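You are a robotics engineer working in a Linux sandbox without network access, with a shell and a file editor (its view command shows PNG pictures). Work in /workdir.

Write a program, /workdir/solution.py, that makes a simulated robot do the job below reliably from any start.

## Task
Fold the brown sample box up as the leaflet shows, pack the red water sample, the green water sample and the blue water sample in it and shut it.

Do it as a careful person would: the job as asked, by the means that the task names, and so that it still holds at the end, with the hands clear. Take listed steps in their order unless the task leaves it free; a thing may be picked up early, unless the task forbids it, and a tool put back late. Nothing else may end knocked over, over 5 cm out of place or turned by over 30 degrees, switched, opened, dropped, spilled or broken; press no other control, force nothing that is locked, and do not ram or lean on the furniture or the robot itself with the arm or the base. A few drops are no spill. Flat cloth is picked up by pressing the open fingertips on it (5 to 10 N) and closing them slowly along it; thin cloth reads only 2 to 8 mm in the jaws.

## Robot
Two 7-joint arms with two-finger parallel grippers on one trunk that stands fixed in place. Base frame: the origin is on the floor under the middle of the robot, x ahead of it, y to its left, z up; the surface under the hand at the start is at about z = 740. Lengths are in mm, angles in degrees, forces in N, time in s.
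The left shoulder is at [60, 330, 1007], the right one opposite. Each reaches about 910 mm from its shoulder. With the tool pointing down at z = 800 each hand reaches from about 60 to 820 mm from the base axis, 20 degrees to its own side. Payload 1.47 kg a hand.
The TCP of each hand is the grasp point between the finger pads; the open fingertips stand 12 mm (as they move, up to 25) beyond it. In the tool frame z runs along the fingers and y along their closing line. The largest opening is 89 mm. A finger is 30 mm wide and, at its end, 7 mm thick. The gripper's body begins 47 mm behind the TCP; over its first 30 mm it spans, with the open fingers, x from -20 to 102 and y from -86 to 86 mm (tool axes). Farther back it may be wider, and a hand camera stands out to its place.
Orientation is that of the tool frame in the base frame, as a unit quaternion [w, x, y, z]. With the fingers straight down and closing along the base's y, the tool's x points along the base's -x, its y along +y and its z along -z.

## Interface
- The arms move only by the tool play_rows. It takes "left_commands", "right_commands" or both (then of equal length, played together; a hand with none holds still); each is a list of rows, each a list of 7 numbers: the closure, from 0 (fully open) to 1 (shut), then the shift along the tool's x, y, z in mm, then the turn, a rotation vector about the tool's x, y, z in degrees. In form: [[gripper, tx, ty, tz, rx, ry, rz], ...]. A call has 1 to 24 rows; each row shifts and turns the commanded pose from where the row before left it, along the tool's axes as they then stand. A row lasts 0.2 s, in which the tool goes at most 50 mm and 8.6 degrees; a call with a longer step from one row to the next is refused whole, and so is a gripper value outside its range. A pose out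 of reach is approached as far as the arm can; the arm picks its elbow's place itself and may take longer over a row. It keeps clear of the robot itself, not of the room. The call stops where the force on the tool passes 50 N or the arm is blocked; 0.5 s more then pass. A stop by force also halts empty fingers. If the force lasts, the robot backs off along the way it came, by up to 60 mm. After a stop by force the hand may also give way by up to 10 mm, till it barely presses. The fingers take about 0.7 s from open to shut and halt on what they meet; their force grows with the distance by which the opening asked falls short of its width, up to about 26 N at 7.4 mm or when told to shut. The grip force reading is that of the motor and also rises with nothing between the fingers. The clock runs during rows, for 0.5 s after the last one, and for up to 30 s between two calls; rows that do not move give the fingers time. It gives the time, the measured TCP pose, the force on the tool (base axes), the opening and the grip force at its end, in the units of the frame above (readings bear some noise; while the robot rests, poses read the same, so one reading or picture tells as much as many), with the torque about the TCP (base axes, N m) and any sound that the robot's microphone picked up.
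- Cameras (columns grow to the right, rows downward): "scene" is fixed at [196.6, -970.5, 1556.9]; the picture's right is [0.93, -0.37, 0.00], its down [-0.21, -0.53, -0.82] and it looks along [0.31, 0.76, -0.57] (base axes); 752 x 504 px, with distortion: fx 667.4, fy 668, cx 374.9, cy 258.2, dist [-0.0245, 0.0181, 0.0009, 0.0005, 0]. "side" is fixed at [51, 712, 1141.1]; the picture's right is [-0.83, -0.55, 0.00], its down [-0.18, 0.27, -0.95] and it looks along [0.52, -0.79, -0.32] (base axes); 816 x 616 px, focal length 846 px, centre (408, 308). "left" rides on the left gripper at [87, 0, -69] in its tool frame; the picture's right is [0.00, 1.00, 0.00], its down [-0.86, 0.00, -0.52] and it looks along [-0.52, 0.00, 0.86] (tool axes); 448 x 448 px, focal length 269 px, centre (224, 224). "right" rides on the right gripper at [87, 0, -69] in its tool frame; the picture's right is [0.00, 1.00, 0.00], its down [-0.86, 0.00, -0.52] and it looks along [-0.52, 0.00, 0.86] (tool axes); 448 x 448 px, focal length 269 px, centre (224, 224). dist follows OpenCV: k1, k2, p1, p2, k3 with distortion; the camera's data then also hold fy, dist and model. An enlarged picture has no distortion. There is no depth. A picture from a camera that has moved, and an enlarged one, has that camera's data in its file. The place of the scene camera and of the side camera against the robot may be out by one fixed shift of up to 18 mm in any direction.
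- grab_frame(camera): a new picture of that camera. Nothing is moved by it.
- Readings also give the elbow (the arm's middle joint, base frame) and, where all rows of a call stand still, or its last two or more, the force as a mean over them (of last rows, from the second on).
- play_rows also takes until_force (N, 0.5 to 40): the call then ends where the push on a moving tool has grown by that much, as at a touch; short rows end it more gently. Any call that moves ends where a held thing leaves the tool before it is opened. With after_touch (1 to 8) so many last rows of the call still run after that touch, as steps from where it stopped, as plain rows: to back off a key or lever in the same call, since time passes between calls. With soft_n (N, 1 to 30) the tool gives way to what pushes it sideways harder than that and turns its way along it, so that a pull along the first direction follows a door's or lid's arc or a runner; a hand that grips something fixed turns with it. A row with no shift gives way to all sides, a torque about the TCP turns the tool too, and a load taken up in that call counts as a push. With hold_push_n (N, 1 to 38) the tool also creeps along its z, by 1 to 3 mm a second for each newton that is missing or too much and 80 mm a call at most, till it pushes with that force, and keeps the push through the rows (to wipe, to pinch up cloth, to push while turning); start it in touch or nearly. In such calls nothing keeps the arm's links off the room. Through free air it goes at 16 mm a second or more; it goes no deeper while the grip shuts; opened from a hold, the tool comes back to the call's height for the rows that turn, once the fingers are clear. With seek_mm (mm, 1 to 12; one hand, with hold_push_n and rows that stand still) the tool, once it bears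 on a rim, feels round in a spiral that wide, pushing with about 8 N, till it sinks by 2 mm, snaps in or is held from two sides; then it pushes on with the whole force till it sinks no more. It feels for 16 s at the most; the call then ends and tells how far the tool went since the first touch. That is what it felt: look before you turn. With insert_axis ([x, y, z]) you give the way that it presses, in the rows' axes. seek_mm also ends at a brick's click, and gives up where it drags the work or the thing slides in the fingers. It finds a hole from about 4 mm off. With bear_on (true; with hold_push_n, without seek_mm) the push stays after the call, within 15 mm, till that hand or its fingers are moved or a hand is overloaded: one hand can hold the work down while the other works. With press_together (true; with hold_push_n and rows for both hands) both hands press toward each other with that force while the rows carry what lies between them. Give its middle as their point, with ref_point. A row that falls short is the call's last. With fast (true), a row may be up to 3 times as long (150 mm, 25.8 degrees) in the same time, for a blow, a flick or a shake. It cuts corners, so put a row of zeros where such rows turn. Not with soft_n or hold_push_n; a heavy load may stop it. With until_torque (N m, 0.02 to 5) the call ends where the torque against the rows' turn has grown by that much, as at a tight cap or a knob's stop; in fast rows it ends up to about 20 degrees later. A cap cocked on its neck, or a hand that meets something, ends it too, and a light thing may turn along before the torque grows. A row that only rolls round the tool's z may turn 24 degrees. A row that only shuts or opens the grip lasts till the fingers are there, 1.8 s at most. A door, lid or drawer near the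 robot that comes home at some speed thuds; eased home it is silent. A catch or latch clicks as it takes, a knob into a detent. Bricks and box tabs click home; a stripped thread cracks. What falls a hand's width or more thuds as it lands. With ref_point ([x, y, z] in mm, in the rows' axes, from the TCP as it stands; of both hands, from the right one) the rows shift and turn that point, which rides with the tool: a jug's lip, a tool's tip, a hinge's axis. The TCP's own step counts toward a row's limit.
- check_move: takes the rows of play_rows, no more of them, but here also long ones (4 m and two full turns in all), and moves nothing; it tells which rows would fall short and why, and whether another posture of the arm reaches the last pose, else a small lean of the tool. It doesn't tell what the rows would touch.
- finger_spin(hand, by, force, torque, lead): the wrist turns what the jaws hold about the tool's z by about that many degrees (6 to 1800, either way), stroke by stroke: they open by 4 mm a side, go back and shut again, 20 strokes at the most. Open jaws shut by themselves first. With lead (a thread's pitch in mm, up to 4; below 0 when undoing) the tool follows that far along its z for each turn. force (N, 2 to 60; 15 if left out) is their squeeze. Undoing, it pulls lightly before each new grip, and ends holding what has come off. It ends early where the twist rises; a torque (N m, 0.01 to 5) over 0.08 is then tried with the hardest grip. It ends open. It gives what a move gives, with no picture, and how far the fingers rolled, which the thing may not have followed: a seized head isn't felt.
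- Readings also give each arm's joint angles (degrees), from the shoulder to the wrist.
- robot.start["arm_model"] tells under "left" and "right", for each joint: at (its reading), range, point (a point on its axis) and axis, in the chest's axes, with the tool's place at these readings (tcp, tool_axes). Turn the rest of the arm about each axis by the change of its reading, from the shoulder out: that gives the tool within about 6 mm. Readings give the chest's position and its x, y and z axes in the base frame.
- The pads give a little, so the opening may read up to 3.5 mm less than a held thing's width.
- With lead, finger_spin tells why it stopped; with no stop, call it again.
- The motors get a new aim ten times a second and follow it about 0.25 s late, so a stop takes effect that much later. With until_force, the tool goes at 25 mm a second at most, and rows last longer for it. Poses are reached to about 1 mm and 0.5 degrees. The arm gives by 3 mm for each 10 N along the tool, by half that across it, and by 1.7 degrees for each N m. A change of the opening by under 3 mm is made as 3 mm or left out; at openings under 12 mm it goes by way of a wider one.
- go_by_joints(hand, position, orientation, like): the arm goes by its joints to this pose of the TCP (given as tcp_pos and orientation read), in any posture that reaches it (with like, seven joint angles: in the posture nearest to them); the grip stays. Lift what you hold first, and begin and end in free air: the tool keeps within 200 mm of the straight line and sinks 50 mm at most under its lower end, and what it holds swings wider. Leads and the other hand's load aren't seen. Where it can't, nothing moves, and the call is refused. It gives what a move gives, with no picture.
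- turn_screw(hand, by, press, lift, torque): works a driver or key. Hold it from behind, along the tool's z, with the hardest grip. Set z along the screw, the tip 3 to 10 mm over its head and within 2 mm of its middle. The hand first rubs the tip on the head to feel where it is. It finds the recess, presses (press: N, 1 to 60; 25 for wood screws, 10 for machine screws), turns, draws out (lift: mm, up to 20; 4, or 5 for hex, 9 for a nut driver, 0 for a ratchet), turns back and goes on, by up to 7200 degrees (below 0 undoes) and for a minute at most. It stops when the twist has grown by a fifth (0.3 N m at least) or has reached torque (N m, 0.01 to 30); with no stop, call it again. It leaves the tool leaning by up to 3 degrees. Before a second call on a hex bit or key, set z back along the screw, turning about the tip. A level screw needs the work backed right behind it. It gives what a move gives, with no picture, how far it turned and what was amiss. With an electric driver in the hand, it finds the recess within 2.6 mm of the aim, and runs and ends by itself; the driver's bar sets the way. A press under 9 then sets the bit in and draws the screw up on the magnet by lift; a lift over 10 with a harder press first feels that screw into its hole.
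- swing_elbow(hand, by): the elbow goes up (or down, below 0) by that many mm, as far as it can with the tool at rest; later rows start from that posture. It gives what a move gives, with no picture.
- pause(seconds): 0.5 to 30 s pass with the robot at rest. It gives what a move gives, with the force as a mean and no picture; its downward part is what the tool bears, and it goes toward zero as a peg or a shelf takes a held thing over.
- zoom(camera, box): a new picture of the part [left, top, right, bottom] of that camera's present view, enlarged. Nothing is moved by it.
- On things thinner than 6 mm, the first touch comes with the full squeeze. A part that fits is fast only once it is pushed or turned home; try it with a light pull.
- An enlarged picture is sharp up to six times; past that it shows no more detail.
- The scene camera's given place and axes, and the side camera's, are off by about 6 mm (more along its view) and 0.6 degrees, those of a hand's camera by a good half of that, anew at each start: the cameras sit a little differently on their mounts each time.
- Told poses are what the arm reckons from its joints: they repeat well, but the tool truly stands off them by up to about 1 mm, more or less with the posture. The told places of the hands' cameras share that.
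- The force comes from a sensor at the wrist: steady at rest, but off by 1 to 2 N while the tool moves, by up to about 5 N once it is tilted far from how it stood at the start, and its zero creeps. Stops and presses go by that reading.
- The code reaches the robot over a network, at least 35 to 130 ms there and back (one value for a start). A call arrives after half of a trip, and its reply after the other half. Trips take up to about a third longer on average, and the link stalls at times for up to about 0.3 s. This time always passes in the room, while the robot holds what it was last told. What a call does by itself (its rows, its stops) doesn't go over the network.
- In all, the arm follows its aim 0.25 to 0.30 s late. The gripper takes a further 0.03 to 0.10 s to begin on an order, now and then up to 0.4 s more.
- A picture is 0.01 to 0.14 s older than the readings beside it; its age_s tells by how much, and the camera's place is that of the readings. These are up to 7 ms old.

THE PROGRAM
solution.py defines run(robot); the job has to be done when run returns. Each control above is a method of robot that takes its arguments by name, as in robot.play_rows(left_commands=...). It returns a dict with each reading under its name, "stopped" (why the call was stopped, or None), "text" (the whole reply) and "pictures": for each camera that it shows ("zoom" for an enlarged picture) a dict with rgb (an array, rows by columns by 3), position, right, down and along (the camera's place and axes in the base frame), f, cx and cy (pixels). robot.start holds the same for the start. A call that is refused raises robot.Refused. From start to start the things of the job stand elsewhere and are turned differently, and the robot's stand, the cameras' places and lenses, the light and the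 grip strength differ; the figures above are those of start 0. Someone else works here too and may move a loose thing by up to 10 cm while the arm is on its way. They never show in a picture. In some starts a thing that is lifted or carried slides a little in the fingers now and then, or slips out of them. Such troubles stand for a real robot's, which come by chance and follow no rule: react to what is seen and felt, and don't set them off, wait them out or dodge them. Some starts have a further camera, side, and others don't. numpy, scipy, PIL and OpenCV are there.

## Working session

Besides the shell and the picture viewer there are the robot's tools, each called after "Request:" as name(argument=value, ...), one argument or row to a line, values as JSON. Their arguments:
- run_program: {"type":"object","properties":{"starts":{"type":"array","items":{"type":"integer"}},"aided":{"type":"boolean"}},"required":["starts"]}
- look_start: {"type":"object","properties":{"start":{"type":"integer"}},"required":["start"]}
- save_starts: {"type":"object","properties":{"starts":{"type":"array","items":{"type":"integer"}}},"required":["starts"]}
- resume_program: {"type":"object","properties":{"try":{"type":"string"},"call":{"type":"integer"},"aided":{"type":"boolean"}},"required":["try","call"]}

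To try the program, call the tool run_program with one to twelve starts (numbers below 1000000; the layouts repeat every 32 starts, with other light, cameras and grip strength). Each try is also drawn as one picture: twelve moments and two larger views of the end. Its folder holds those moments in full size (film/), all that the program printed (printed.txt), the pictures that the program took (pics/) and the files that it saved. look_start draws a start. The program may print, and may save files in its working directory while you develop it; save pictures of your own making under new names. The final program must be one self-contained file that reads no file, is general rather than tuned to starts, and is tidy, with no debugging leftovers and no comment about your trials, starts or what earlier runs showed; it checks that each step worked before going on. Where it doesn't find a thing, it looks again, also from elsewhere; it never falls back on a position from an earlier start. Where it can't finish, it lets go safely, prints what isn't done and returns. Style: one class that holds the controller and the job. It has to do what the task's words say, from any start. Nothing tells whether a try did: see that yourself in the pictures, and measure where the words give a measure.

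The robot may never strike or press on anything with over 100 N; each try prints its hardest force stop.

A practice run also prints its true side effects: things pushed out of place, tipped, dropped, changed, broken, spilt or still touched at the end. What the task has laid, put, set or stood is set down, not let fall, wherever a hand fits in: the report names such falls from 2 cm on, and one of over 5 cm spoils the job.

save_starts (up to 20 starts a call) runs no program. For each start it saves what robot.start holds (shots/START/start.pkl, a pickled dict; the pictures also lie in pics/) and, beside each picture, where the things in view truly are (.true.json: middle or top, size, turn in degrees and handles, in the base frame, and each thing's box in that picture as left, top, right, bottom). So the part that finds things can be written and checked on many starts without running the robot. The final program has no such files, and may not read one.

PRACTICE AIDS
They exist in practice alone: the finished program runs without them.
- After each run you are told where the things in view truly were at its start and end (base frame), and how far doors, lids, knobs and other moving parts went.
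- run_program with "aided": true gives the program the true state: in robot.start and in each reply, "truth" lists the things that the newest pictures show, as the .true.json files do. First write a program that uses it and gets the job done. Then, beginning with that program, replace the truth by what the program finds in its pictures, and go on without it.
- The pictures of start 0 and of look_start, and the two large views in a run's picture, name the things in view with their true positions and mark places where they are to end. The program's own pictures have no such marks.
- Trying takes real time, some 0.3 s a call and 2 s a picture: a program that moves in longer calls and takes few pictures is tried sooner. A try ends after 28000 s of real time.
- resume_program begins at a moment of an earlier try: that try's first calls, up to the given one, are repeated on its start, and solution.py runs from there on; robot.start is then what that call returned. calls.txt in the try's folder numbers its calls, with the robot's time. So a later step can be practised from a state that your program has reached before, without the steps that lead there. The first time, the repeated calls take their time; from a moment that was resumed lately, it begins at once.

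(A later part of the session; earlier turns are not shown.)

```bash
cd /workdir && sed -n 108,132p src/10_arms.py; cat src/20_box.py src/30_fold.py
```

```text
    def settle(self, hands):
        """In free air the readings show the true commanded pose; tells whether that is where it was meant to be."""
        there = True
        for hand in hands:
            (point, axes, _), (aim, aim_axes, _) = self.pose(hand), self.aim[hand]
            if np.linalg.norm(point - aim) > 1.5 or np.linalg.norm(turn_of(axes.T @ aim_axes)) > 0.8:
                self.resync(hand)
                there = False
        return there

    # ---- Kinematics, for choosing how to hold the hands. ----

    def forward(self, hand, joints):
        """TCP, tool axes, joint points and joint axes for a batch of joint angles."""
        model = self.model[hand]
        count = len(joints)
        rotation, shift = np.tile(self.chest[1], (count, 1, 1)), np.tile(self.chest[0], (count, 1))
        points, axes = [], []
        for k in range(7):
            point, axis = vec(*model["point"][k]), unit(model["axis"][k])
            points.append(rotation @ point + shift)
            axes.append(rotation @ axis)
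            rotation = rotation @ turn(np.outer(joints[:, k] - model["at"][k], axis))
            shift = points[-1] - rotation @ point
        return (rotation @ vec(*model["tcp"]) + shift, rotation @ np.array(model["tool_axes"]).T,

    # ---- The box as it stands. ----

    def at(self, x, y, z=0.0):
        """A point of the box frame in the base frame."""
        return vec(*self.centre, self.table) + self.way(x, y, z)

    def way(self, x, y, z=0.0):
        return x * level(self.yaw) + y * level(self.yaw + 90) + z * UP

    def frames(self, angles=None):
        """For each panel, the rotation and shift that take it from the flat blank to its place in the base frame."""
        angles = {**self.angles, **(angles or {})}
        bends = turn([vec(out[1], -out[0], 0) * angles.get(name, 0.0) for name, (_, _, out, _) in PANELS.items()])
        frames = {None: (turn(self.yaw * UP), self.at(0, 0, CARD / 2))}
        for (name, (parent, crease, _, _)), bend in zip(PANELS.items(), bends):
            (rotation, shift), pivot = frames[parent], vec(*crease, 0)
            frames[name] = rotation @ bend, shift + rotation @ (pivot - bend @ pivot)
        return np.array([frames[name][0] for name in PANELS]), np.array([frames[name][1] for name in PANELS])

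    def placed(self, panels, points, angles=None):
        """Where points of the numbered panels of the flat blank are now."""
        rotations, shifts = self.frames(angles)
        return np.einsum("nij,...nj->...ni", rotations[panels], points) + shifts[panels]

    def folded(self, name, x, y, angles=None):
        return self.placed([NAMES.index(name)], vec(x, y, 0)[None], angles)[0]

    def box_balls(self):
        """Small balls along the edges of the panels that stand off the table."""
        points = self.placed(RIM_PANEL, RIM_POINT)
        points = np.vstack([points[points[:, 2] > self.table + 10], vec(0, 0, 0)])
        return np.column_stack([points, np.full(len(points), 2.0)])

    def has_side_up(self):
        return any(self.angles.get(f"{side} side", 0.0) > 60 for side in SIDES)

    def headroom(self):
        """A height over the table at which a hand passes over everything on it."""
        return max(70.0, self.placed(RIM_PANEL, RIM_POINT)[:, 2].max() - self.table + 22)

    def outline(self):
        """The corners of the box as seen from above, a convex polygon."""
        return cv2.convexHull(self.placed(RIM_PANEL, RIM_POINT)[:, :2].astype(np.float32))[:, 0]

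    @contextmanager
    def supposing(self, place=None, angles=None):
        """For planning: as if the box stood at `place` (x, y, yaw), folded to `angles`."""
        true = self.centre, self.yaw, self.angles, dict(self.samples)
        if place is not None:
            self.centre, self.yaw = vec(*place[:2]), place[2]
        self.angles = {**self.angles, **(angles or {})}
        try:
            yield
        finally:
            self.centre, self.yaw, self.angles, self.samples = true

    # ---- Folding: one hand bears on the blank while the other works. ----

    @staticmethod
    def step(options, holds, force, work, helps=None, held=None):
        """A step: the working hand's options, the poses from which the other hand may bear down with `force`, and
        `work(hand, option's index)`. `helps` lists for each option how the other hand may join in at its end;
        that hand then holds only during the first `held` poses."""
        return SimpleNamespace(options=options, holds=holds, force=force, work=work, helps=helps, held=held)

    def step_for(self, name):
        s = SIDES.get(name.split()[0])
        if name.endswith("side"):
            return self.raise_panel(name, 163.0, 12.0, [self.at(-s * x, 0) for x in (60, 45, 30)])
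        if name.endswith("wing"):
            return self.raise_panel(name, 165.0, 8.0, [self.at(-s * x, 186) for x in (60, 45, 30)])
        if name == "flap":
            return self.raise_panel(name, 100.0, 8.0, [self.at(0, y) for y in (128, 140)])
        if name.endswith("ear"):
            return self.fold_ear(name)
        return {"inner wall": self.crease_inner, "front wall": self.raise_front, "wall top": self.latch_front,
                "back wall": self.raise_lid, "lid": self.shut_lid}[name]()

    @staticmethod
    def tip_pose(point, away, lean, camera, opening=0.0):
        """The hand, leaning `away`, with the lowest edge of its tips at `point`."""
        corner = (FINGER_HALF if camera % 180 == 0 else FINGER_THICK) * (cos(lean) * away - sin(lean) * UP) * (lean > 0)
        return grip_pose(point - corner, tool_axes(heading(away) + camera, lean * away), opening)

    def hold_options(self, points, away, leans=(0, 20, 40), cameras=(0, 90, 180, 270), openings=(0.0,)):
        """Poses just over the given points of the blank, leaning `away` more or less; open tips must both come down."""
        return [[self.tip_pose(point + (CARD + 4.0) * UP, away, lean, camera, opening)]
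                for point, lean, camera, opening in itertools.product(points, leans, cameras, openings)
                if not (opening and lean and camera % 180)]

    # A lane is the upright plane in which a hand works: (point under the crease, way out to the edge, hand's axes).

    @staticmethod
    def lanes(crease, out):
        """The hand may have its camera to either side."""
        return [(crease, out, tool_axes(heading(out) + camera)) for camera in (90, 270)]

    @staticmethod
    def pad_pose(lane, u, z, lean=6.0, opening=70.0):
        """The open hand, leaning outwards, with the lower end of its outer pad at (u, z)."""
        crease, out, axes = lane
        tilt = turn(np.cross(UP, lean * out))
        low = (FINGER_HALF - 3.0) * abs(axes[2, 0]) * (tilt @ UP)
        return grip_pose(crease + u * out + z * UP + low, tilt @ axes, opening, out)

    def push_pose(self, lane, lengths, angles, lean, opening, inset=10.0):
        """The outer pad behind a row of panels at the given angles, its tip `inset` short of the free edge."""
        def along(angle):
            return vec(cos(angle), sin(angle))

        slopes = np.cumsum(angles)
        face = max(slopes[-1], 90.0 - lean)
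        edge = CARD / 2 * (along(90) + along(slopes[-1] - 90)) + sum(n * along(a) for n, a in zip(lengths, slopes))
        normal = along(face - 90)
        clear = -min(normal @ (across * along(-lean) + up * along(90 - lean)) for across, up in ((0, 1.4), (2, 0), (7, 0)))
        snug = np.interp(slopes[-1], [40, 70], [2.0, 0.0]) * along(slopes[-1])
        return self.pad_pose(lane, *(edge - snug - inset * along(face) + clear * normal), lean, opening)

    @staticmethod
    def stages(table, steps):
        """Values between the rows of a table, changing by at most `steps` at a time."""
        table = np.array(table, float)
        rows = [table[0]]
        for a, b in zip(table, table[1:]):
            rows += list(np.linspace(a, b, int(np.ceil(np.max(np.abs(b - a) / steps))) + 1)[1:])
        return rows

    def catch_edge(self, hand, lane, reach, clear=7.0, grip=12.0, stops=()):
        """Lifts a flat panel by the pad's friction on its edge; returns the lane, corrected by what was felt.
        The push on the edge is set to `grip` anew after the rows given as `stops`."""
        crease, out, axes = lane
        for _ in range(3):
            self.move(hand, [self.pad_pose(lane, reach + clear, 5)])
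            if not self.touch(hand, -9 * UP, 2.0):
                raise Trouble("there is no table beside the edge of the card")
            floor = self.pose(hand)[0][2] - self.pad_pose(lane, 0, 0)[0][2]
            if abs(floor + crease[2] - self.table) > 2.5:
                self.table = crease[2] + floor
            floor += 0.8 if floor < -0.7 else -0.4
            free, depth = self.force(hand), 4.5
            for _ in range(5):
                self.move(hand, [self.pad_pose(lane, reach - depth, floor)], 3.0)
                push = (self.force(hand) - free) @ out
                if push > BITE - 2.0:
                    break
                depth += 0.7 * (BITE - push)
            edge = (self.pose(hand)[0] - self.pad_pose(lane, 0, 0)[0]) @ out
            give = np.clip((edge - reach + depth) / max(push, 1.0), 0.5, 1.0)
            more = 0.0
            for angles in np.split(np.arange(5.0, 46.0, 5.0), stops):
                lifted = []
                for a in angles:
                    load = turn(a * UP) @ vec(np.interp(a, [0, 15], [BITE, grip]) + more, -np.interp(a, [0, 10, 40], [0, 2.5, 4]), 0)
                    lifted.append(self.pad_pose(lane, edge - reach * (1 - cos(a)) - give * load[0],
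                                                floor + reach * sin(a) - GIVE_ALONG * load[1]))
                self.stroke(hand, lifted)
                more += np.clip(grip - (self.force(hand) - free) @ (cos(a) * out + sin(a) * UP), -4, 4)
            if (self.force(hand) - free) @ out > 1.8:
                return crease + (edge - reach + 1.6) * out + floor * UP, out, axes
            self.move(hand, [self.pad_pose(lane, reach + clear + 3, 0.7 * reach + 4)], 12.0)
        raise Trouble("the edge of the card cannot be lifted")

    def push_panel(self, hand, lane, reach, track):
        """Lets a lifted edge go, brings the pad down outside it and in behind it, and pushes it along the track."""
        point, axes, opening = track[0]
        self.move(hand, [self.pad_pose(lane, reach + 10, max(0.8 * reach, self.aim[hand][0][2] - self.pad_pose(lane, 0, -3)[0][2]))], 12.0)
        self.move(hand, [(point + 14 * lane[1] + 12 * UP, axes, opening), (point + 10 * lane[1], axes, opening)], 9.0)
        self.move(hand, track[:1], 4.0)
        self.stroke(hand, track[1:])

    def raise_panel(self, name, angle, dwell, hold_points):
        """Takes a side, a wing or the flap by its edge and holds it bent over to `angle`, since card springs back."""
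        _, crease, out, outline = PANELS[name]
        reach, start = max((np.array(outline) - crease) @ out), self.angles.get(name, 0.0)
        lanes = self.lanes(self.at(*crease), self.way(*out))

        def bend(lane):
            table = [(np.degrees(np.arcsin(12.5 / reach)), 15, 70), (50, 18, 60), (100, 18, 30), (angle, 10 if angle < 150 else 4, 30)]
            rows = [row for row in self.stages(table, [8, 6, 10]) if row[0] > min(start, 90) - 25]
            return [self.push_pose(lane, [reach], row[:1], *row[1:]) for row in rows]

        def work(hand, index):
            lane = lanes[index] if start > 20 else self.catch_edge(hand, lanes[index], reach)
            track = bend(lane)
            self.push_panel(hand, lane, reach, track)
            self.wait(dwell)
            self.move(hand, track[:-11:-2], 15.0)

        options = [[self.pad_pose(lane, reach + 7, 60 if start > 20 else 5), self.pad_pose(lane, reach + 14, 14), *bend(lane)[::-7]]
                   for lane in lanes]
        aways = [turn(aside * UP) @ -self.way(*out) for aside in ((0,) if self.has_side_up() else (0, -70, 70))]
        return self.step(options, [hold for away in aways for hold in self.hold_options(hold_points, away)], HOLD, work)

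    def fold_ear(self, name, angle=162.0):
        """Sweeps an ear round its crease until it nearly lies on the side."""
        side, end, _ = name.split()
        s, t = SIDES[side], 1 if end == "back" else -1
        slope, tip = 1 / np.tan(np.radians(self.angles[side + " side"])), 18.0
        start = min(self.angles.get(name, 0.0), -12.0)
        inward, onward = self.way(-s, 0), self.way(0, t)
        frames = [tool_axes(self.yaw + camera) for camera in (0, 180)]

        def pose(psi, axes, clear=0.0):
            hinge = self.at(s * (HALF_X + (tip - CARD / 2) * slope + clear), t * EAR_HINGE, tip)
            along, normal = cos(psi) * onward + sin(psi) * inward, sin(psi) * onward - cos(psi) * inward
            corner = sum(size * axis * np.tanh(8 * axis @ normal) for size, axis in ((FINGER_HALF, axes[:, 0]), (7.0, axes[:, 1])))
            return grip_pose(hinge + np.interp(psi, [0, 120, 160], [30, 30, 38]) * along + CARD / 2 * normal + corner, axes, 0.0)

        def work(hand, index):
            self.move(hand, [pose(psi, frames[index]) for psi in np.linspace(start, angle, 14)], 9.0)
            self.wait(2.0)
            self.move(hand, [pose(psi, frames[index]) for psi in np.linspace(angle, 70, 6)], 15.0)

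        options = [[pose(start, axes, 14 + 27 * max(slope, 0)), pose(90, axes), pose(angle, axes)] for axes in frames]
        holds = self.hold_options([self.at(0, y) for y in (135, 175, 210)], self.way(0, 1), openings=(80.0, 0.0))
        if t > 0:
            holds += self.hold_options([self.at(0, -35)], self.way(0, -1), openings=(50.0, 0.0))
        return self.step(options, holds, 24.0, work)

    def crease_inner(self):
        """Creases the inner wall alone. The pad slides down on its edge, which keeps the wall top flat on the table."""
        out, reach = self.way(0, -1), 42.0
        lanes = self.lanes(self.at(0, -116.5), out)

        def bend(lane):
            table = [(62, 0, 70, 9), (80, -8, 70, 15), (100, -10, 60, 18), (135, -10, 50, 20), (160, 0, 50, 16)]
            return [self.push_pose(lane, [reach], row[:1], *row[1:]) for row in self.stages(table, [6, 4, 10, 3])]

        def work(hand, index):
            lane = self.catch_edge(hand, lanes[index], reach, grip=17.0, stops=(3, 5))
            track = bend(lane)
            self.stroke(hand, track)
            self.wait(6.0)
            self.move(hand, [track[-6], self.pad_pose(lane, 5, 24, -8, 60), self.pad_pose(lane, 24, 36, 0)], 12.0)

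        options = [[self.pad_pose(lane, reach + 7, 5), *bend(lane)[::-6]] for lane in lanes]
        return self.step(options, self.hold_options([self.at(0, y) for y in (35, 50)], -out), HOLD, work)

    def raise_front(self):
        """Takes the front wall by the creased corner and raises it."""
        out, reach = self.way(0, -1), 51.0
        lanes = self.lanes(self.at(0, -HALF_Y), out)

        def bend(lane):
            return [self.push_pose(lane, [reach], row[:1], *row[1:]) for row in self.stages([(15, 15, 70), (50, 20, 80), (96, 22, 80)], 8.0)]

        def work(hand, index):
            lane = self.catch_edge(hand, lanes[index], reach, clear=24.0)
            track = bend(lane)
            self.push_panel(hand, lane, reach, track)
            self.wait(4.0)
            self.move(hand, track[:2:-2], 15.0)
            self.move(hand, [self.shifted(hand, 15 * out + 25 * UP)], 25.0)

        options = [[self.pad_pose(lane, reach + 24, 5), *bend(lane)[::-5]] for lane in lanes]
        return self.step(options, self.hold_options([self.at(0, y) for y in (35, 50)], -out), HOLD, work)

    def await_slack(self, hand, pose):
        """Gives card that binds the time to slide, so that the hand gets near the pose without forcing it."""
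        for _ in range(4):
            if np.linalg.norm(self.pose(hand)[0] - pose[0]) < 9 and self.pose(hand)[2] < max(pose[2], 7) + 5:
                return
            self.wait(2.0)
        if np.linalg.norm(self.force(hand)) > 22 or self.pose(hand)[2] > pose[2] + 22:
            raise Trouble("the inner wall binds")

    def latch_front(self):
        """Pinches the inner wall against the front wall; the other hand then presses the tabs into their slots."""
        out = self.way(0, -1)
        plans = list(itertools.product(self.lanes(self.at(0, -HALF_Y), out), (-45, 45)))
        tilts = list(itertools.product((50, 90), (20, 35, 50), (0, 90, 180, 270)))

        def pinch(lane, x):
            table = [(40, 22, 20, FULL_OPEN), (20, 26, 28, FULL_OPEN), (1.5, 38, 36, FULL_OPEN), (1.5, 38, 36, 42),
                     (1.5, 30, 30, 40), (1.5, 18, 24, 35), (1.5, 13, 15, 27), (1.5, 12, 6, 16), (1.5, 12, 0, 2)]
            lane = (lane[0] + self.way(x, 0), out, turn(-20.0 * np.sign(x) * out) @ lane[2])
            track = [self.pad_pose(lane, *row) for row in self.stages(table, [6, 4, 5, 7])]
            return [(track[0][0] + 15 * out + 65 * UP, *track[0][1:]), *track]

        def presses(x):
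            return [[self.tip_pose(self.at(-1.2 * x, -62.5, 56), self.way(-np.sign(x) * sin(aside), cos(aside)), lean, camera)]
                    for aside, lean, camera in tilts]

        def work(hand, index):
            track, presser, self.clicked = pinch(*plans[index]), HANDS[hand == "left"], False
            self.move(hand, track[1:2], 20.0)
            self.stroke(hand, track[2:-12])
            for k in range(-12, 0, 3):
                self.stroke(hand, track[k:][:3])
                self.await_slack(hand, track[k:][2])
            options = presses(plans[index][1])
            margins = vec(*self.beside(presser, options, hand, self.pose(hand)))
            if margins.max() < -3:
                raise Trouble("there is no room for the second hand")
            costs = self.efforts(presser, options) + [(90 - aside) / 4 for aside, _, _ in tilts]
            press = options[np.argmax(np.where(margins > 0, margins - costs, margins - 50))][0]
            self.travel({presser: press}, 65.0)
            press = press[0] + (self.pose(hand)[0] - track[-1][0]) @ out * out, *press[1:]
            self.move(presser, [press], 10.0)
            self.touch(presser, -14 * UP, 3.0)
            for _ in range(10):
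                rooms = {presser: SEAT - self.force(presser)[2], hand: 0.6 * SEAT - self.force(hand)[2]}
                if self.clicked or rooms[presser] < 2:
                    break
                aims = {h: self.shifted(h, -min(3.0, GIVE_ALONG * rooms[h]) * UP) for h in HANDS}
                aims[presser] = aims[presser][0] + 0.3 * (self.force(presser) @ out) * out, *aims[presser][1:]
                if self.play({h: self.between(self.aim[h], [aims[h]], 2.0) for h in HANDS}):
                    break
            self.stroke(hand, [self.pose(hand)[:2] + (24.0,)] * 5)
            self.move(presser, [press], 12.0)
            self.tab_presses += 1

        options = [[track[0], *track[::-9][::-1]] for track in (pinch(*plan) for plan in plans)]
        helps = [presses(x) for _, x in plans]
        return self.step(options, self.hold_options([self.at(0, y) for y in (35, 50)], -out), HOLD, work, helps)
```

```bash
cd /workdir && cat src/40_lid.py src/60_place.py src/70_job.py src/90_run.py
```

```text
    # ---- The lid. The holding hand bears on the middle sample. ----

    def lid_holds(self):
        return self.hold_options([self.at(0, -12, SAMPLE)], self.way(0, -1), (50,), (0,))

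    def raise_lid(self):
        """Lifts the lid by a wing, then pushes it over so that it stays upright."""
        out = self.way(0, 1)
        rising = self.stages([(8, 3), (30, 9), (90, 12), (90, 45)], 6.0)
        plans = list(itertools.product(SIDES, (0, 180)))
        flat = self.angles.get("back wall", 0.0) + self.angles.get("lid", 0.0) < 21

        def lift(side, camera):
            track = []
            for back, lid in np.linspace((0, 0), (45, 14), 13):
                point = self.folded(f"{side} wing", SIDES[side] * (LID_HALF + 13), 190, {"back wall": back, "lid": lid})
                track.append(grip_pose(point, tool_axes(self.yaw + 90 + camera, (25 - back - lid) * out), 0.0))
            return track

        def push(camera, back, lid, inset=18.0):
            slope = back + lid
            lean = np.interp(slope, [70, 110], [20, 35])
            face = max(slope, 90 - lean)
            corner = self.folded("lid", 0, FLAP_HINGE, {"back wall": back, "lid": lid})
            point = corner + (2.0 * sin(face) - inset * cos(face)) * out - (CARD / 2 * cos(face) + inset * sin(face)) * UP
            return grip_pose(point + FINGER_HALF * (cos(lean) * out - sin(lean) * UP), tool_axes(self.yaw + 90 + camera, lean * out), 0.0)

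        def work(hand, index):
            track = [push(plans[index][1], *row) for row in rising]
            point, axes, opening = track[0]
            if flat:
                lifted = lift(*plans[index])
                self.set_opening(hand, 0.0)
                self.stroke(hand, lifted[1:])
                self.move(hand, lifted[:4:-1])
                self.set_opening(hand, 36.0)
                self.move(hand, [self.shifted(hand, 55 * UP)], 15.0)
                self.move(hand, [(point + 45 * out + 90 * UP, axes, opening), (point + 40 * out, axes, opening)], 20.0)
            self.move(hand, track[:1], 6.0)
            self.stroke(hand, track[1:])
            self.wait(8.0)
            self.move(hand, track[:-14:-2], 20.0)
            self.move(hand, [self.shifted(hand, 30 * out + 30 * UP)])

        options = []
        for plan in plans:
            track, (point, axes, opening) = lift(*plan), push(plan[1], *rising[0])
            options.append([*[track[0][:2] + (36.0,), *track[4::4]] * flat, (point + 40 * out, axes, opening),
                            *(push(plan[1], *row) for row in rising[::-4])])
        return self.step(options, self.lid_holds(), 14.0, work)

    def clamp_pose(self, camera, back, lid, opening=85.0):
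        """The open hand behind the lid: its inner fingertip presses the lid, its outer pad ends behind the back wall."""
        out, slope = self.way(0, 1), back + lid
        hinge = self.folded("lid", 0, LID_HINGE, {"back wall": back})
        along, normal = cos(slope) * out + sin(slope) * UP, sin(slope) * out - cos(slope) * UP
        lean = min(np.interp(slope, [90, 130], [34, 30]), np.degrees(np.arcsin(min(1.0, (14 + 80 * sin(max(slope, 90))) / opening))))
        across = cos(lean) * out - sin(lean) * UP
        clear = CARD / 2 + max(0.0, FINGER_THICK * across @ normal)
        reach = np.interp(slope, [90, 150], [100, 80])
        if slope > 150:
            reach = min(84.0, (self.at(0, HALF_Y + 1.0) - hinge - clear * normal - opening * across) @ out / cos(slope))
        point = hinge + reach * along + clear * normal
        return grip_pose(point, tool_axes(self.yaw + 90 + camera, lean * out), opening, -out)

    def tuck_pose(self, lid, flap, beyond, lean=8.0):
        """The shut hand in front of the lid, the inner edge of its tip on the flap's outer face or `beyond` it."""
        out, face = self.way(0, 1), 91.0 + lid + flap
        point = self.folded("flap", 0, FLAP_HINGE + 22.0, {"back wall": 91.0, "lid": lid, "flap": flap})
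        point = point + (CARD / 2 - beyond) * (sin(face) * out - cos(face) * UP)
        return grip_pose(point - FINGER_HALF * (cos(lean) * out + sin(lean) * UP), tool_axes(self.yaw - 90, -lean * out), 0.0)

    def shut_lid(self):
        """One hand brings the lid down while the other bends the flap in behind the front wall, where it wedges."""
        out, cameras = self.way(0, 1), (90, 270)
        upright, lowered = self.stages([(50, 25), (90, 25), (91, 38)], 5.0), self.stages([(91, 38), (91, 68)], 5.0)
        ready = self.tuck_pose(68, 50, -10)

        def entry(pose, shift):
            return pose[0] + shift * out, *pose[1:]

        def work(hand, index):
            camera, other = cameras[index], HANDS[hand == "left"]
            self.move(hand, [self.clamp_pose(camera, *row) for row in upright], 15.0)
            retreat = [self.tip_pose(self.at(0, y, z), -out, lean, 0) for y, z, lean in ((-15, 40, 50), (-45, 56, 42), (-95, 62, 24))]
            self.move(other, retreat + [entry(ready, -40)], 25.0)
            self.bearing.discard(other)
            if not self.settle([other]):
                self.move(other, [entry(ready, -40)])
            self.stroke(hand, [self.clamp_pose(camera, *row) for row in lowered[1:]])
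            self.move(other, [ready], 15.0)
            self.stroke(other, [self.tuck_pose(68, flap, beyond) for flap, beyond in np.linspace((52, 0), (102, TUCK), 12)])
            for lid, flap in np.linspace((68, 102), (75.5, 97), 4)[1:]:
                if self.play({hand: [self.clamp_pose(camera, 91, lid)], other: [self.tuck_pose(lid, flap, TUCK)]}):
                    raise Trouble("the flap does not go in")
            self.move(other, [self.shifted(other, -15 * out + 3 * UP)], 4.0)
            self.move(other, [self.shifted(other, -30 * out + 40 * UP)], 15.0)
            self.stroke(hand, [self.clamp_pose(camera, 91, lid) for lid in np.linspace(79, 92, 8)])
            self.wait(3.0)
            self.move(hand, [self.shifted(hand, 5 * out + 8 * UP), self.shifted(hand, 10 * out + 70 * UP)], 8.0)

        options = [[entry(self.clamp_pose(camera, *upright[0]), 35),
                    *(self.clamp_pose(camera, *row) for row in ((70, 25), (91, 38), (91, 92), (91, 55), (91, 68)))]
                   for camera in cameras]
        tucks = [[entry(ready, -40), self.tuck_pose(68, 102, TUCK)]]
        return self.step(options, self.lid_holds(), 14.0, work, [tucks] * 2, held=3)

    # ---- Where the box should stand, so that both hands can work on it. ----

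    def ease(self, index, place=None):
        """The margin with which the hands could do a step of those to do, with the box at `place`."""
        with self.supposing(place, {panel: angle for name in self.todo[:index] for panel, angle in FOLDS[name][0].items()}):
            choice = self.choose_pair(self.step_for(self.todo[index]))
        return choice.margin if choice else 0.0

    def steps_doable(self, place, margin, first=0):
        return next((k for k in range(first, len(self.todo)) if self.ease(k, place) <= margin), len(self.todo))

    def standing_room(self, place):
        """How far the box's floor lies within the table's edges, and its outline before the leaflet."""
        with self.supposing(place):
            floor = [self.at(x, y) for x in (-HALF_X, HALF_X) for y in (-HALF_Y, HALF_Y)]
            outline = self.outline()
        return vec(self.on_table(floor).min(), self.off_leaflet(self.on_top(outline)).min())

    def swept(self, path):
        """The convex polygon that the box covers on its way along the path."""
        corners = []
        for place in path:
            with self.supposing(place):
                corners.append(self.outline())
        return cv2.convexHull(np.vstack(corners))[:, 0]

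    def in_the_way(self, path):
        """The samples on the table that the box would meet on the path."""
        loose = self.loose_samples()
        gaps = np.full(3 * len(loose), np.inf)
        for place in path[1:]:
            gaps = np.minimum(gaps, outside(self.swept([place]), self.sample_balls(loose)[:, :2]))
        now = outside(self.outline(), self.sample_balls(loose)[:, :2])
        return [colour for colour, near in zip(loose, (gaps < np.minimum(now - 2, 20)).reshape(-1, 3)) if near.any()]

    def drag_tracks(self, path):
        """The ways in which a hand can have the box by a standing side all along the path."""
        tracks = []
        for (side, s), camera in itertools.product(SIDES.items(), (90, 270)):
            angle = self.angles.get(f"{side} side", 0.0)
            if angle > 60:
                track = []
                for place in path:
                    with self.supposing(place):
                        track.append(grip_pose(self.folded(f"{side} side", s * (HALF_X + 15), 0), tool_axes(self.yaw + camera), 0.0))
                tracks.append([track[0][:2] + (22 + 90 * max(cos(angle), 0),), *track])
        return tracks

    def drag_path(self, goal):
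        """A path on which the box can be slid to the goal: turning first, meanwhile or last; or None."""
        start = vec(*self.centre, self.yaw)
        goal = vec(*goal[:2], self.yaw + wrap(goal[2] - self.yaw))
        least, paths = np.minimum(self.standing_room(start) - 3, 10), []
        for corner in ((start + goal) / 2, vec(*goal[:2], start[2]), vec(*start[:2], goal[2])):
            path = self.stages([start, corner, goal], [12, 12, 4])
            if all((self.standing_room(place) > least).all() for place in path[::2]):
                paths.append((len(self.in_the_way(path[::-3][::-1])), len(paths), path))
        for _, _, path in sorted(paths):
            if self.choose_one(self.drag_tracks([path[0], *path[::-5][::-1]])) and self.can_park(self.in_the_way(path), path):
                return path
        return None

    def better_place(self):
        """The path to a place at which more of the next steps can be done than here, as many as possible; or None."""
        ranked = []
        for place in itertools.product(range(380, 621, 30), range(-210, 151, 30), range(-180, 180, 30)):
            swing = abs(wrap(place[2] - self.yaw))
            if swing < 135 and (self.standing_room(place) > (15, 20)).all():
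                crowd = len(self.in_the_way([None, place]))
                ranked.append((np.linalg.norm(place[:2] - self.centre) / 60 + swing / 30 + 2 * crowd, place))
        best, most, hard = None, self.steps_doable(None, 2.0), []
        for _, place in sorted(ranked):
            if most == len(self.todo):
                break
            failed = next((k for k in dict.fromkeys([*hard, *range(most, -1, -1)]) if self.ease(k, place) <= 5.0), None)
            if failed is not None:
                hard = [failed] + [k for k in hard if k != failed][:2]
            elif path := self.drag_path(place):
                best, most = path, self.steps_doable(place, 5.0, most + 1)
        return best

    def drag(self, path):
        """Clears the way, takes the box by a standing side and slides it along the path."""
        for colour in self.in_the_way(path):
            self.park(colour, path)
        tracks = self.drag_tracks(path)
        choice = self.choose_one(tracks)
        if choice is None:
            raise Trouble("no hand can slide the box")
        hand, other, before = choice.hand, HANDS[choice.hand == "left"], vec(*self.centre, self.yaw)
        self.hover({hand: tracks[choice.index][0], other: self.rest_pose(other)}, [hand])
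        track = self.drag_tracks(path + np.linspace(vec(*self.centre, self.yaw) - before, 0, len(path)))[choice.index]
        self.move(hand, track[:1], 15.0)
        self.set_opening(hand, 0.0)
        self.stroke(hand, track[2:])
        self.set_opening(hand, track[0][2])
        self.centre, self.yaw = path[-1][:2], path[-1][2]
        self.lift_off([hand])

    # ---- Finding things, and the job itself. ----

    def look(self, viewpoint, spot=None, height=300.0):
        """Both hands' views of a spot (the middle of the box, unless given) from high above."""
        ahead, aside, spin = VIEWPOINTS[viewpoint % len(VIEWPOINTS)]
        x, y = np.clip(self.outline().mean(0) if spot is None else spot, (400, -130), (560, 130))
        goals = {hand: (vec(x + ahead, y - s * aside, self.table + height + 15), tool_axes(-s * spin), FULL_OPEN)
                 for hand, s in SIDES.items()}
        with suppress(Trouble):
            self.travel(goals)
            if self.untwist(HANDS):
                self.travel(goals)
            self.raise_elbows()
        return [self.view(hand) for hand in HANDS]

    def note_samples(self, views, colours):
        """Notes where the views show these samples; returns those that they don't show."""
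        sightings = {colour: self.sight_sample(views, colour) for colour in colours}
        self.samples.update({colour: sighting for colour, sighting in sightings.items() if sighting})
        return [colour for colour in colours if not sightings[colour]]

    def find_samples(self, colours):
        """Looks from one place after another until the samples are found."""
        spots = [self.samples[colours[0]][0]] * 3 if colours[0] in self.samples else []
        for viewpoint, spot in enumerate(spots + [(560, 130), (560, -130), (400, 130), (400, -130)] * 2):
            colours = self.note_samples(self.look(viewpoint, spot), colours)
            if not colours:
                return
        raise Trouble(f"the {colours[0]} sample cannot be found")

    def survey(self):
        """Finds the blank, the samples, the table's edges and the leaflet."""
        views = [self.view(hand, self.robot.start["pictures"][hand]) for hand in HANDS]
        for spot in ((500, -30), (540, 60), (460, -100)):
            for viewpoint in (1, 2, 0):
                views += self.look(viewpoint, spot, 320.0)
            self.mounts = {hand: np.zeros(6) for hand in HANDS}
            self.search_box(views, range(0, 360, 4))
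            if self.fit_box(views, calibrate=True) > 0.7:
                break
            views = []
        else:
            raise Trouble("the blank cannot be found")
        missing = self.note_samples(views, list(SLOTS))
        edges = [self.edge_cells(view) for view in views]
        self.find_table(edges)
        self.find_leaflet(edges)
        if missing:
            self.find_samples(missing)

    def hover(self, goals, hands):
        """Brings the hands over their goals and makes sure, by a close look, that the box is still where it was."""
        self.travel(goals)
        centre, yaw = self.centre, self.yaw
        with self.supposing():
            there = self.fit_box([self.view(hand) for hand in hands]) > 0.3 and self.is_near(centre, yaw, 4.0)
        if not there:
            self.check_box()
            if not self.is_near(centre, yaw, 8.0):
                raise Trouble("the box has been moved")
            self.travel(goals)

    def is_near(self, centre, yaw, tolerance):
        return np.linalg.norm(self.centre - centre) < tolerance and abs(wrap(self.yaw - yaw)) < 0.4 * tolerance

    def check_box(self, guesses=({},), satisfied=lambda: True):
        """Measures the box and the samples, and looks from more places while the result does not satisfy."""
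        views = []
        for viewpoint in range(6):
            views += self.look(viewpoint)
            if not self.locate_box(views, guesses, range(-60, 61, 4) if viewpoint < 2 else range(0, 360, 4)):
                views = []
                continue
            self.unseen = self.note_samples(views, self.loose_samples())
            if satisfied() or len(views) > 5:
                return
        raise Trouble("the box cannot be found")

    def make_way(self):
        """Slides the box to where more of the next steps can be done, if there is such a place."""
        path = self.has_side_up() and self.better_place()
        if path:
            self.drag(path)
            self.check_box()

    def fold(self, name):
        """One try at the next step."""
        if self.ease(0) <= 2.0:
            self.make_way()
        step = self.step_for(name)
        choice = self.choose_pair(step)
        if choice is None:
            raise Trouble(f"the hands cannot both reach the {name}")
        for colour in self.loose_samples():
            if gap_between(choice.balls, self.sample_balls([colour])) < 6 or outside(self.outline(), [self.samples[colour][0]]) < 0:
                self.park(colour, [None])
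        self.hover({choice.worker: step.options[choice.index][0], choice.holder: step.holds[choice.hold][0]}, HANDS)
        step = self.step_for(name)
        hold = step.holds[choice.hold][0]
        self.move(choice.holder, [hold], 30.0)
        self.bear_down(choice.holder, step.force)
        self.centre = self.centre + 0.5 * (self.pose(choice.holder)[0] - hold[0])[:2]
        step = self.step_for(name)
        self.move(choice.worker, step.options[choice.index][:1], 30.0)
        step.work(choice.worker, choice.index)
        with self.supposing(None, FOLDS[name][0]):
            height = self.headroom()
        self.lift_off(HANDS, max(height, self.headroom()))

    def is_folded(self, name):
        """Looks whether a step is done. A front wall that stands, although its tabs did not click, is pressed once more."""
        goal, least = FOLDS[name]

        def bent():
            return sum(map(self.angles.get, goal)) > least

        self.check_box([goal, {crease: self.angles.get(crease, 0.0) for crease in goal}], bent)
        if name == "wall top" and bent():
            if not self.clicked and self.tab_presses < 2:
                return False
            self.angles.update(LOCKED)
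        return bent()

    def let_go(self):
        """Sets down what is carried, opens what is shut on something and lifts both hands clear."""
        for hand in HANDS:
            self.resync(hand)
            if hand == self.carrier and self.pose(hand)[2] > self.aim[hand][2] + 3:
                self.touch(hand, (self.table + 10 - self.aim[hand][0][2]) * UP, 3.0, 4.0)
            if hand not in self.bearing and self.reading[hand + "_gripper_force"] > 8:
                self.set_opening(hand, min(self.pose(hand)[2] + 14, FULL_OPEN))
        self.carrier = None
        for hand in sorted(HANDS, key=self.bearing.__contains__):
            self.lift_off([hand])

    def insist(self, what, attempt, done):
        """Tries until a look shows that it is done."""
        for _ in range(4):
            try:
                attempt()
            except (Trouble, self.robot.Refused) as trouble:
                print(f"While trying to {what}: {trouble}.")
                self.let_go()
            if done():
                return
        raise Trouble(f"could not {what}")

    def do_job(self):
        self.survey()
        if self.ease(1) > self.ease(0):
            self.todo[:2] = self.todo[1::-1]
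        self.go_on()

    def go_on(self):
        while self.todo:
            name = self.todo[0]
            if len(self.todo) == len(FOLDS) - 1 or name == "back wall":
                self.insist("slide the box", self.make_way, lambda: True)
            for colour in self.loose_samples() if name == "back wall" else ():
                self.insist(f"pack the {colour} sample", lambda: self.pack(colour), lambda: self.is_packed(colour))
                self.packed.add(colour)
            self.insist(f"fold the {name}", lambda: self.fold(name), lambda: self.is_folded(name))
            self.todo.pop(0)

    def is_packed(self, colour):
        self.check_box(satisfied=lambda: self.in_slot(colour))
        return self.in_slot(colour)

    def run(self):
        try:
            self.do_job()
            print("The box is folded, packed and shut.")
        except (Trouble, self.robot.Refused) as trouble:
            undone = [f"folding the {name}" for name in self.todo] + [f"packing the {colour} sample" for colour in self.loose_samples()]
            print(f"Stopped: {trouble}. Not done: {', '.join(undone)}.")
        try:
            self.let_go()
            self.travel({hand: self.rest_pose(hand) for hand in HANDS})
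        except (Trouble, self.robot.Refused) as trouble:
            print(f"The hands stay where they are: {trouble}.")


def run(robot):
    BoxPacker(robot).run()
```

```bash
cd /workdir && cat sum.sh brief.sh detail.sh; cat dev/devsub.py; ./sum.sh 058_start55
```

```text
#!/bin/bash
# sum.sh RUN: unusual lines
grep -E "TROUBLE|STOP|SHORT|VISION|UNTWIST|CRASH|check[2-9]|check1 0\.[0-2]|## (carry|drag)|END" runs/$1/log.txt | grep -v "held thing" | sed -E 's/ true .*//; s/^\[([0-9]+) [0-9]+s\] #+ */\1 /; s/array//g; s/np.float64//g; s/  +/ /g; s/out of reach, approached as far as the arm can//; s/\(1 is at the shoulder\)//' | cut -c1-${W:-100} | tr '\n' ';'; echo
#!/bin/bash
# brief.sh RUN [from] [to]: key lines
sed -n "/####.*${2:-.}/,/####.*${3:-zzz}/p" runs/$1/log.txt | grep "##" | grep -v -E "## (hover.*[0-9]  true|peek|grip|carried)" | sed -E 's/ at \[[^]]*\] [-0-9.]+//; s/err \[[^]]*\] [-0-9.]+//; s/^\[([0-9]+) [0-9]+s\] #+ */\1 /; s/fold the //; s/array//g; s/  +/ /g; s/stopped in row/row/' | cut -c1-${W:-110} | tr '\n' ';'; echo
#!/bin/bash
# detail.sh RUN from to
sed -n "/####.*$2/,/####.*$3/p" runs/$1/log.txt | grep -v -E "elbows|agreement" | sed -E 's/^\[([0-9]+) [0-9]+s\]/\1/; s/\[ +/[/g; s/  +/ /g' | awk '/peek/{sub(/.*peek/,""); printf " |%s",$0; next}{printf "\n%s",substr($0,1,115)}'; echo


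import pickle, time, traceback
np.set_printoptions(precision=1, suppress=True, linewidth=200)
SHORT = {'left side':'Ls','right side':'Rs','left front ear':'Lf','right front ear':'Rf','left back ear':'Lb','right back ear':'Rb','front wall':'A','wall top':'B','inner wall':'C','back wall':'D','lid':'L','left wing':'Lw','right wing':'Rw','flap':'F'}
PIV = {'right side':(81.5,0),'left side':(-81.5,0),'front wall':(0,-66.5),'back wall':(0,66.5)}
STATE = ("table", "borders", "leaflet", "mounts", "centre", "yaw", "angles", "samples", "packed", "todo", "model", "chest", "girth")


class Proxy:
    def __init__(self, robot, dev):
        self._r, self._d = robot, dev
        self.start, self.Refused = robot.start, robot.Refused

    def __getattr__(self, name):
        f = getattr(self._r, name)
        def call(**k):
            r = f(**k)
            self._d.calls += 1
            self._d.note(r)
            return r
        return call


class Dev(BoxPacker):
    guided = False

    def __init__(self, robot, resume=None):
        self.calls, self.th, self.fresh, self.shots, self.states, self.tag, self.quiet = 0, {}, set(), [], {}, "", False
        self.file = open("log.txt", "w")
        proxy = Proxy(robot, self)
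        self.note(robot.start)
        if resume:
            self.calls, state = resume
            proxy.start = {**proxy.pause(seconds=0.5), "arm_model": state["model"]}
        super().__init__(proxy)
        if resume:
            self.__dict__.update(state)
            for h in HANDS:
                w = self.aim[h][2]
                self.aim[h] = self.aim[h][:2] + (0.0 if w < 2 else FULL_OPEN if w > 87 else w,)

    def log(self, *a):
        print(f"[{self.calls} {self.reading['time_s']:.0f}s]", *a, file=self.file, flush=True)

    def note(self, r):
        t = r.get("truth")
        if t:
            t = t.get("things", []) if isinstance(t, dict) else t
            names = [x["name"].replace("brown sample box", "").replace("lid wing", "wing").replace("lid flap", "flap").replace(" water sample", "").strip() or "box" for x in t]
            self.th.update(zip(names, t))
            self.fresh |= set(names)

    def true_place(self):
        if "box" not in self.fresh:
            return None
        A, B = [(0, 0)], [self.th["box"]["centre"][:2]]
        for k, p in PIV.items():
            if k in self.fresh:
                A.append(p); B.append(self.th[k]["pivot"][:2])
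        a, b = np.array(A) @ [1, 1j], np.array(B) @ [1, 1j]
        r = np.exp(1j * np.radians(self.th["box"]["yaw"]))
        if len(A) > 3:
            r = np.sum((b - b.mean()) * np.conj(a - a.mean())); r /= abs(r)
        c = b.mean() - r * a.mean()
        return vec(c.real, c.imag), float(np.degrees(np.angle(r)))

    def true_angles(self):
        return {k: self.th[k]["now"] for k in SHORT if k in self.th}

    def state(self):
        return pickle.loads(pickle.dumps({k: getattr(self, k) for k in STATE}))

    def save(self):
        self.states[self.calls] = self.state()
        pickle.dump((self.shots, self.states), open("dev.pkl", "wb"))

    def view(self, hand, picture=None):
        if hand == "left" or self.calls != getattr(self, "last_view", -1):
            self.fresh = set()
        v = super().view(hand, picture)
        self.last_view = self.calls
        st = self.state(); st.pop("model")
        self.shots.append(dict(call=self.calls, hand=hand, tag=self.tag, state=st, fresh=set(self.fresh), truth=dict(self.th), place=self.true_place(),
                               reading={k: x for k, x in self.reading.items() if k not in ("pictures", "text", "truth", "arm_model")}))
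        return v

    def compare(self, what, loose=()):
        place = self.true_place()
        text = f"{what} at {self.centre} {self.yaw:.1f} " + " ".join(f"{SHORT[k]}={self.angles[k]:.0f}" for k in loose)
        if place:
            e, a = self.centre - place[0], wrap(self.yaw - place[1])
            bad = np.linalg.norm(e) > 4 or abs(a) > 1.6
            text += f" err {e} {a:.1f} {'VISION-OFF' if bad else ''} true " + " ".join(f"{SHORT[k]}={x:.0f}" for k, x in self.true_angles().items() if abs(x) > 1.5)
            if self.guided:
                if bad:
                    self.centre, self.yaw = place
                if what.startswith("check"):
                    self.angles.update(self.true_angles())
        self.log("##", text)

    def survey(self):
        self.tag = "survey"
        super().survey()
        self.compare("survey")
        self.log("## table", round(self.table, 1), [(round(heading(n)), round(l)) for n, l in self.borders], "leaflet", self.leaflet and (round(heading(self.leaflet[0])), round(self.leaflet[1])), self.samples)

    def fit_box(self, *a, **k):
        c, y = self.centre, self.yaw
        r = super().fit_box(*a, **k)
        if self.tag.startswith("hover"):
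            self.log("## agreement", round(r, 2), round(np.linalg.norm(self.centre - c), 1), round(self.yaw - y, 1))
        return r

    def hover(self, goals, hands):
        self.tag = "hover " + self.todo[0]
        super().hover(goals, hands)
        self.compare("hover")

    def check_box(self, guesses=({},), *a, **k):
        loose = list(guesses[0])
        self.tag = "check " + ",".join(loose)
        n = len(self.shots)
        super().check_box(guesses, *a, **k)
        self.compare(f"check{(len(self.shots) - n) // 2} {self.found:.2f} {self.unseen or ''}", loose)

    def locate_box(self, views, *a):
        r = super().locate_box(views, *a)
        self.found = self.rim_match(views, {})[1]
        if not r:
            self.log("## LOST", round(self.found, 2))
        return r

    def plan_flight(self, *a):
        r = super().plan_flight(*a)
        if r[0].min() < 10:
            self.log("## TIGHT", r[0][0].round(), r[0].min().round(), r[0][-1].round(), int((r[0] < 10).sum()), len(r[0]))
        return r

    def untwist(self, hands):
        before = [self.joints(h) for h in HANDS]
        r = super().untwist(hands)
        if r:
            self.log("## UNTWIST", *before, *[self.joints(h) for h in HANDS])
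        return r

    def extra_views(self):
        pass

    def insist(self, what, attempt, done):
        self.save()
        self.log("#### ", what)
        def tried():
            try:
                attempt()
            except (Trouble, self.robot.Refused) as e:
                self.log("## TROUBLE", e)
                raise
        super().insist(what, tried, done)

    def choose_pair(self, step):
        c = super().choose_pair(step)
        self.last_choice = c
        return c

    def bear_down(self, hand, force):
        c = self.last_choice
        self.log("## pair", round(c.margin), c.worker, c.index, c.holder, c.hold)
        super().bear_down(hand, force)

    def drag(self, path):
        self.log("## drag", path[0], "->", path[-1], self.in_the_way(path))
        super().drag(path)

    def carry(self, colour, places, *a):
        self.tag = "carry " + colour
        self.log("## carry", colour, self.samples[colour], "->", places[0][:2])
        r = super().carry(colour, places, *a)
        self.log("## carried", r, self.samples[colour])
        return r

    def choose_carry(self, *a):
        r = super().choose_carry(*a)
        self.log("## grip", r and r[:3])
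        return r

    def st(self, hand, tag=""):
        p, R = self.pose(hand), np.array([self.way(1, 0), self.way(0, 1), UP])
        tip = p[0] + p[1][:, 2] * tip_reach(p[2])
        self.log(tag, hand[0], "tip", R @ (tip - self.at(0, 0)), "e", R @ (p[0] - self.aim[hand][0]), "F", R @ self.force(hand), "w", round(p[2], 1), round(self.aim[hand][2], 1), "g", self.reading[hand + "_gripper_force"])

    def play(self, tracks, **o):
        stop = super().play(tracks, **o)
        for hand in tracks:
            self.st(hand, f"{len(tracks[hand]):2d}")
        for l in self.reading["text"].split("\n"):
            if "short" in l:
                self.log("## SHORT", l[:200])
        if stop and "as much as was asked" not in stop:
            self.log("## STOP", stop[:120])
        for l in self.reading["text"].split("\n"):
            if l.startswith("heard"):
                self.log("## SOUND", l)
        return stop

    def wait(self, seconds):
        super().wait(seconds)
        if self.watch and self.todo and self.todo[0] in self.watched:
            self.st(self.last_choice.worker, "wait")
            self.peek(self.last_choice.worker)

    def peek(self, hand, tag=""):
        self.robot.grab_frame(camera=self.peek_with or hand)
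        self.log("## peek", tag, " ".join(f"{SHORT[k]}={x:.0f}" for k, x in self.true_angles().items() if abs(x) > 1.5 and SHORT[k] in self.watch))

    watch, chunk, peek_with = (), 99, None

    def stroke(self, hand, track):
        if not (self.watch and self.todo and self.todo[0] in self.watched):
            return super().stroke(hand, track)
        for k in range(0, len(track), self.chunk):
            super().stroke(hand, track[k:k + self.chunk])
            if np.abs(self.force(hand)).max() > 1.5:
                self.peek(hand)

    def raise_elbows(self):
        before = [vec(*self.reading[h + "_elbow"]) for h in HANDS]
        super().raise_elbows()
        self.log("elbows", *[(b.round(), (self.reading[h + "_elbow"] - b).round(), round(np.linalg.norm(self.inverse(h, [self.pose(h)])[1][0, 3] - self.reading[h + "_elbow"]))) for h, b in zip(HANDS, before)])

    def run(self):
        try:
            super().run()
        except Exception:
            self.log("## CRASH", traceback.format_exc())
            print("CRASH")
        self.save()
        self.log("## END", self.todo)
3 UNTWIST [ 108.3 -29.2 -73.1 102.5 -28. 86.8 -121.1] [ 81.5 -16. -63.4 105.4 -14.2 82.5 -139.3] [ -;36 drag [352.4 -25.7 -97. ] -> [ 380. 0. -120.] ['green'];36 carry green (([ 516.3, -211.4]), (135.0)) -> (([580., 160.]), -18.103763034506628);51 UNTWIST [ -8.1 -46.7 -6.1 145.9 -4.3 81. 78.4] [ 2.3 21.6 51.5 122.1 -23.5 46.4 75.1] [ -8.1 -46.;207 TROUBLE the inner wall binds;221 check3 0.37 at [407.6 12.6] -123.2 A=50 B=17 C=73 err [0.8 0.3] -0.2 ;241 TROUBLE the inner wall binds;257 check3 0.38 at [410.8 14.3] -123.0 A=51 B=16 C=73 err [1. 0.] -0.0 ;299 check3 0.38 at [432.7 48.8] -124.0 A=51 B=37 C=84 err [1. 0.1] -0.0 ;335 UNTWIST [ 62.1 -8.6 -47.1 108.6 -6.7 77.2 -143.2] [ 21.4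 -4.4 -6.8 107.2 -0.8 77.2 -145.2] [ -17;342 check3 0.38 at [430.3 64.8] -124.1 A=52 B=38 C=77 err [1.1 0.6] -0.1 ;345 END ['wall top', 'left wing', 'right wing', 'flap', 'back wall', 'lid'];
```

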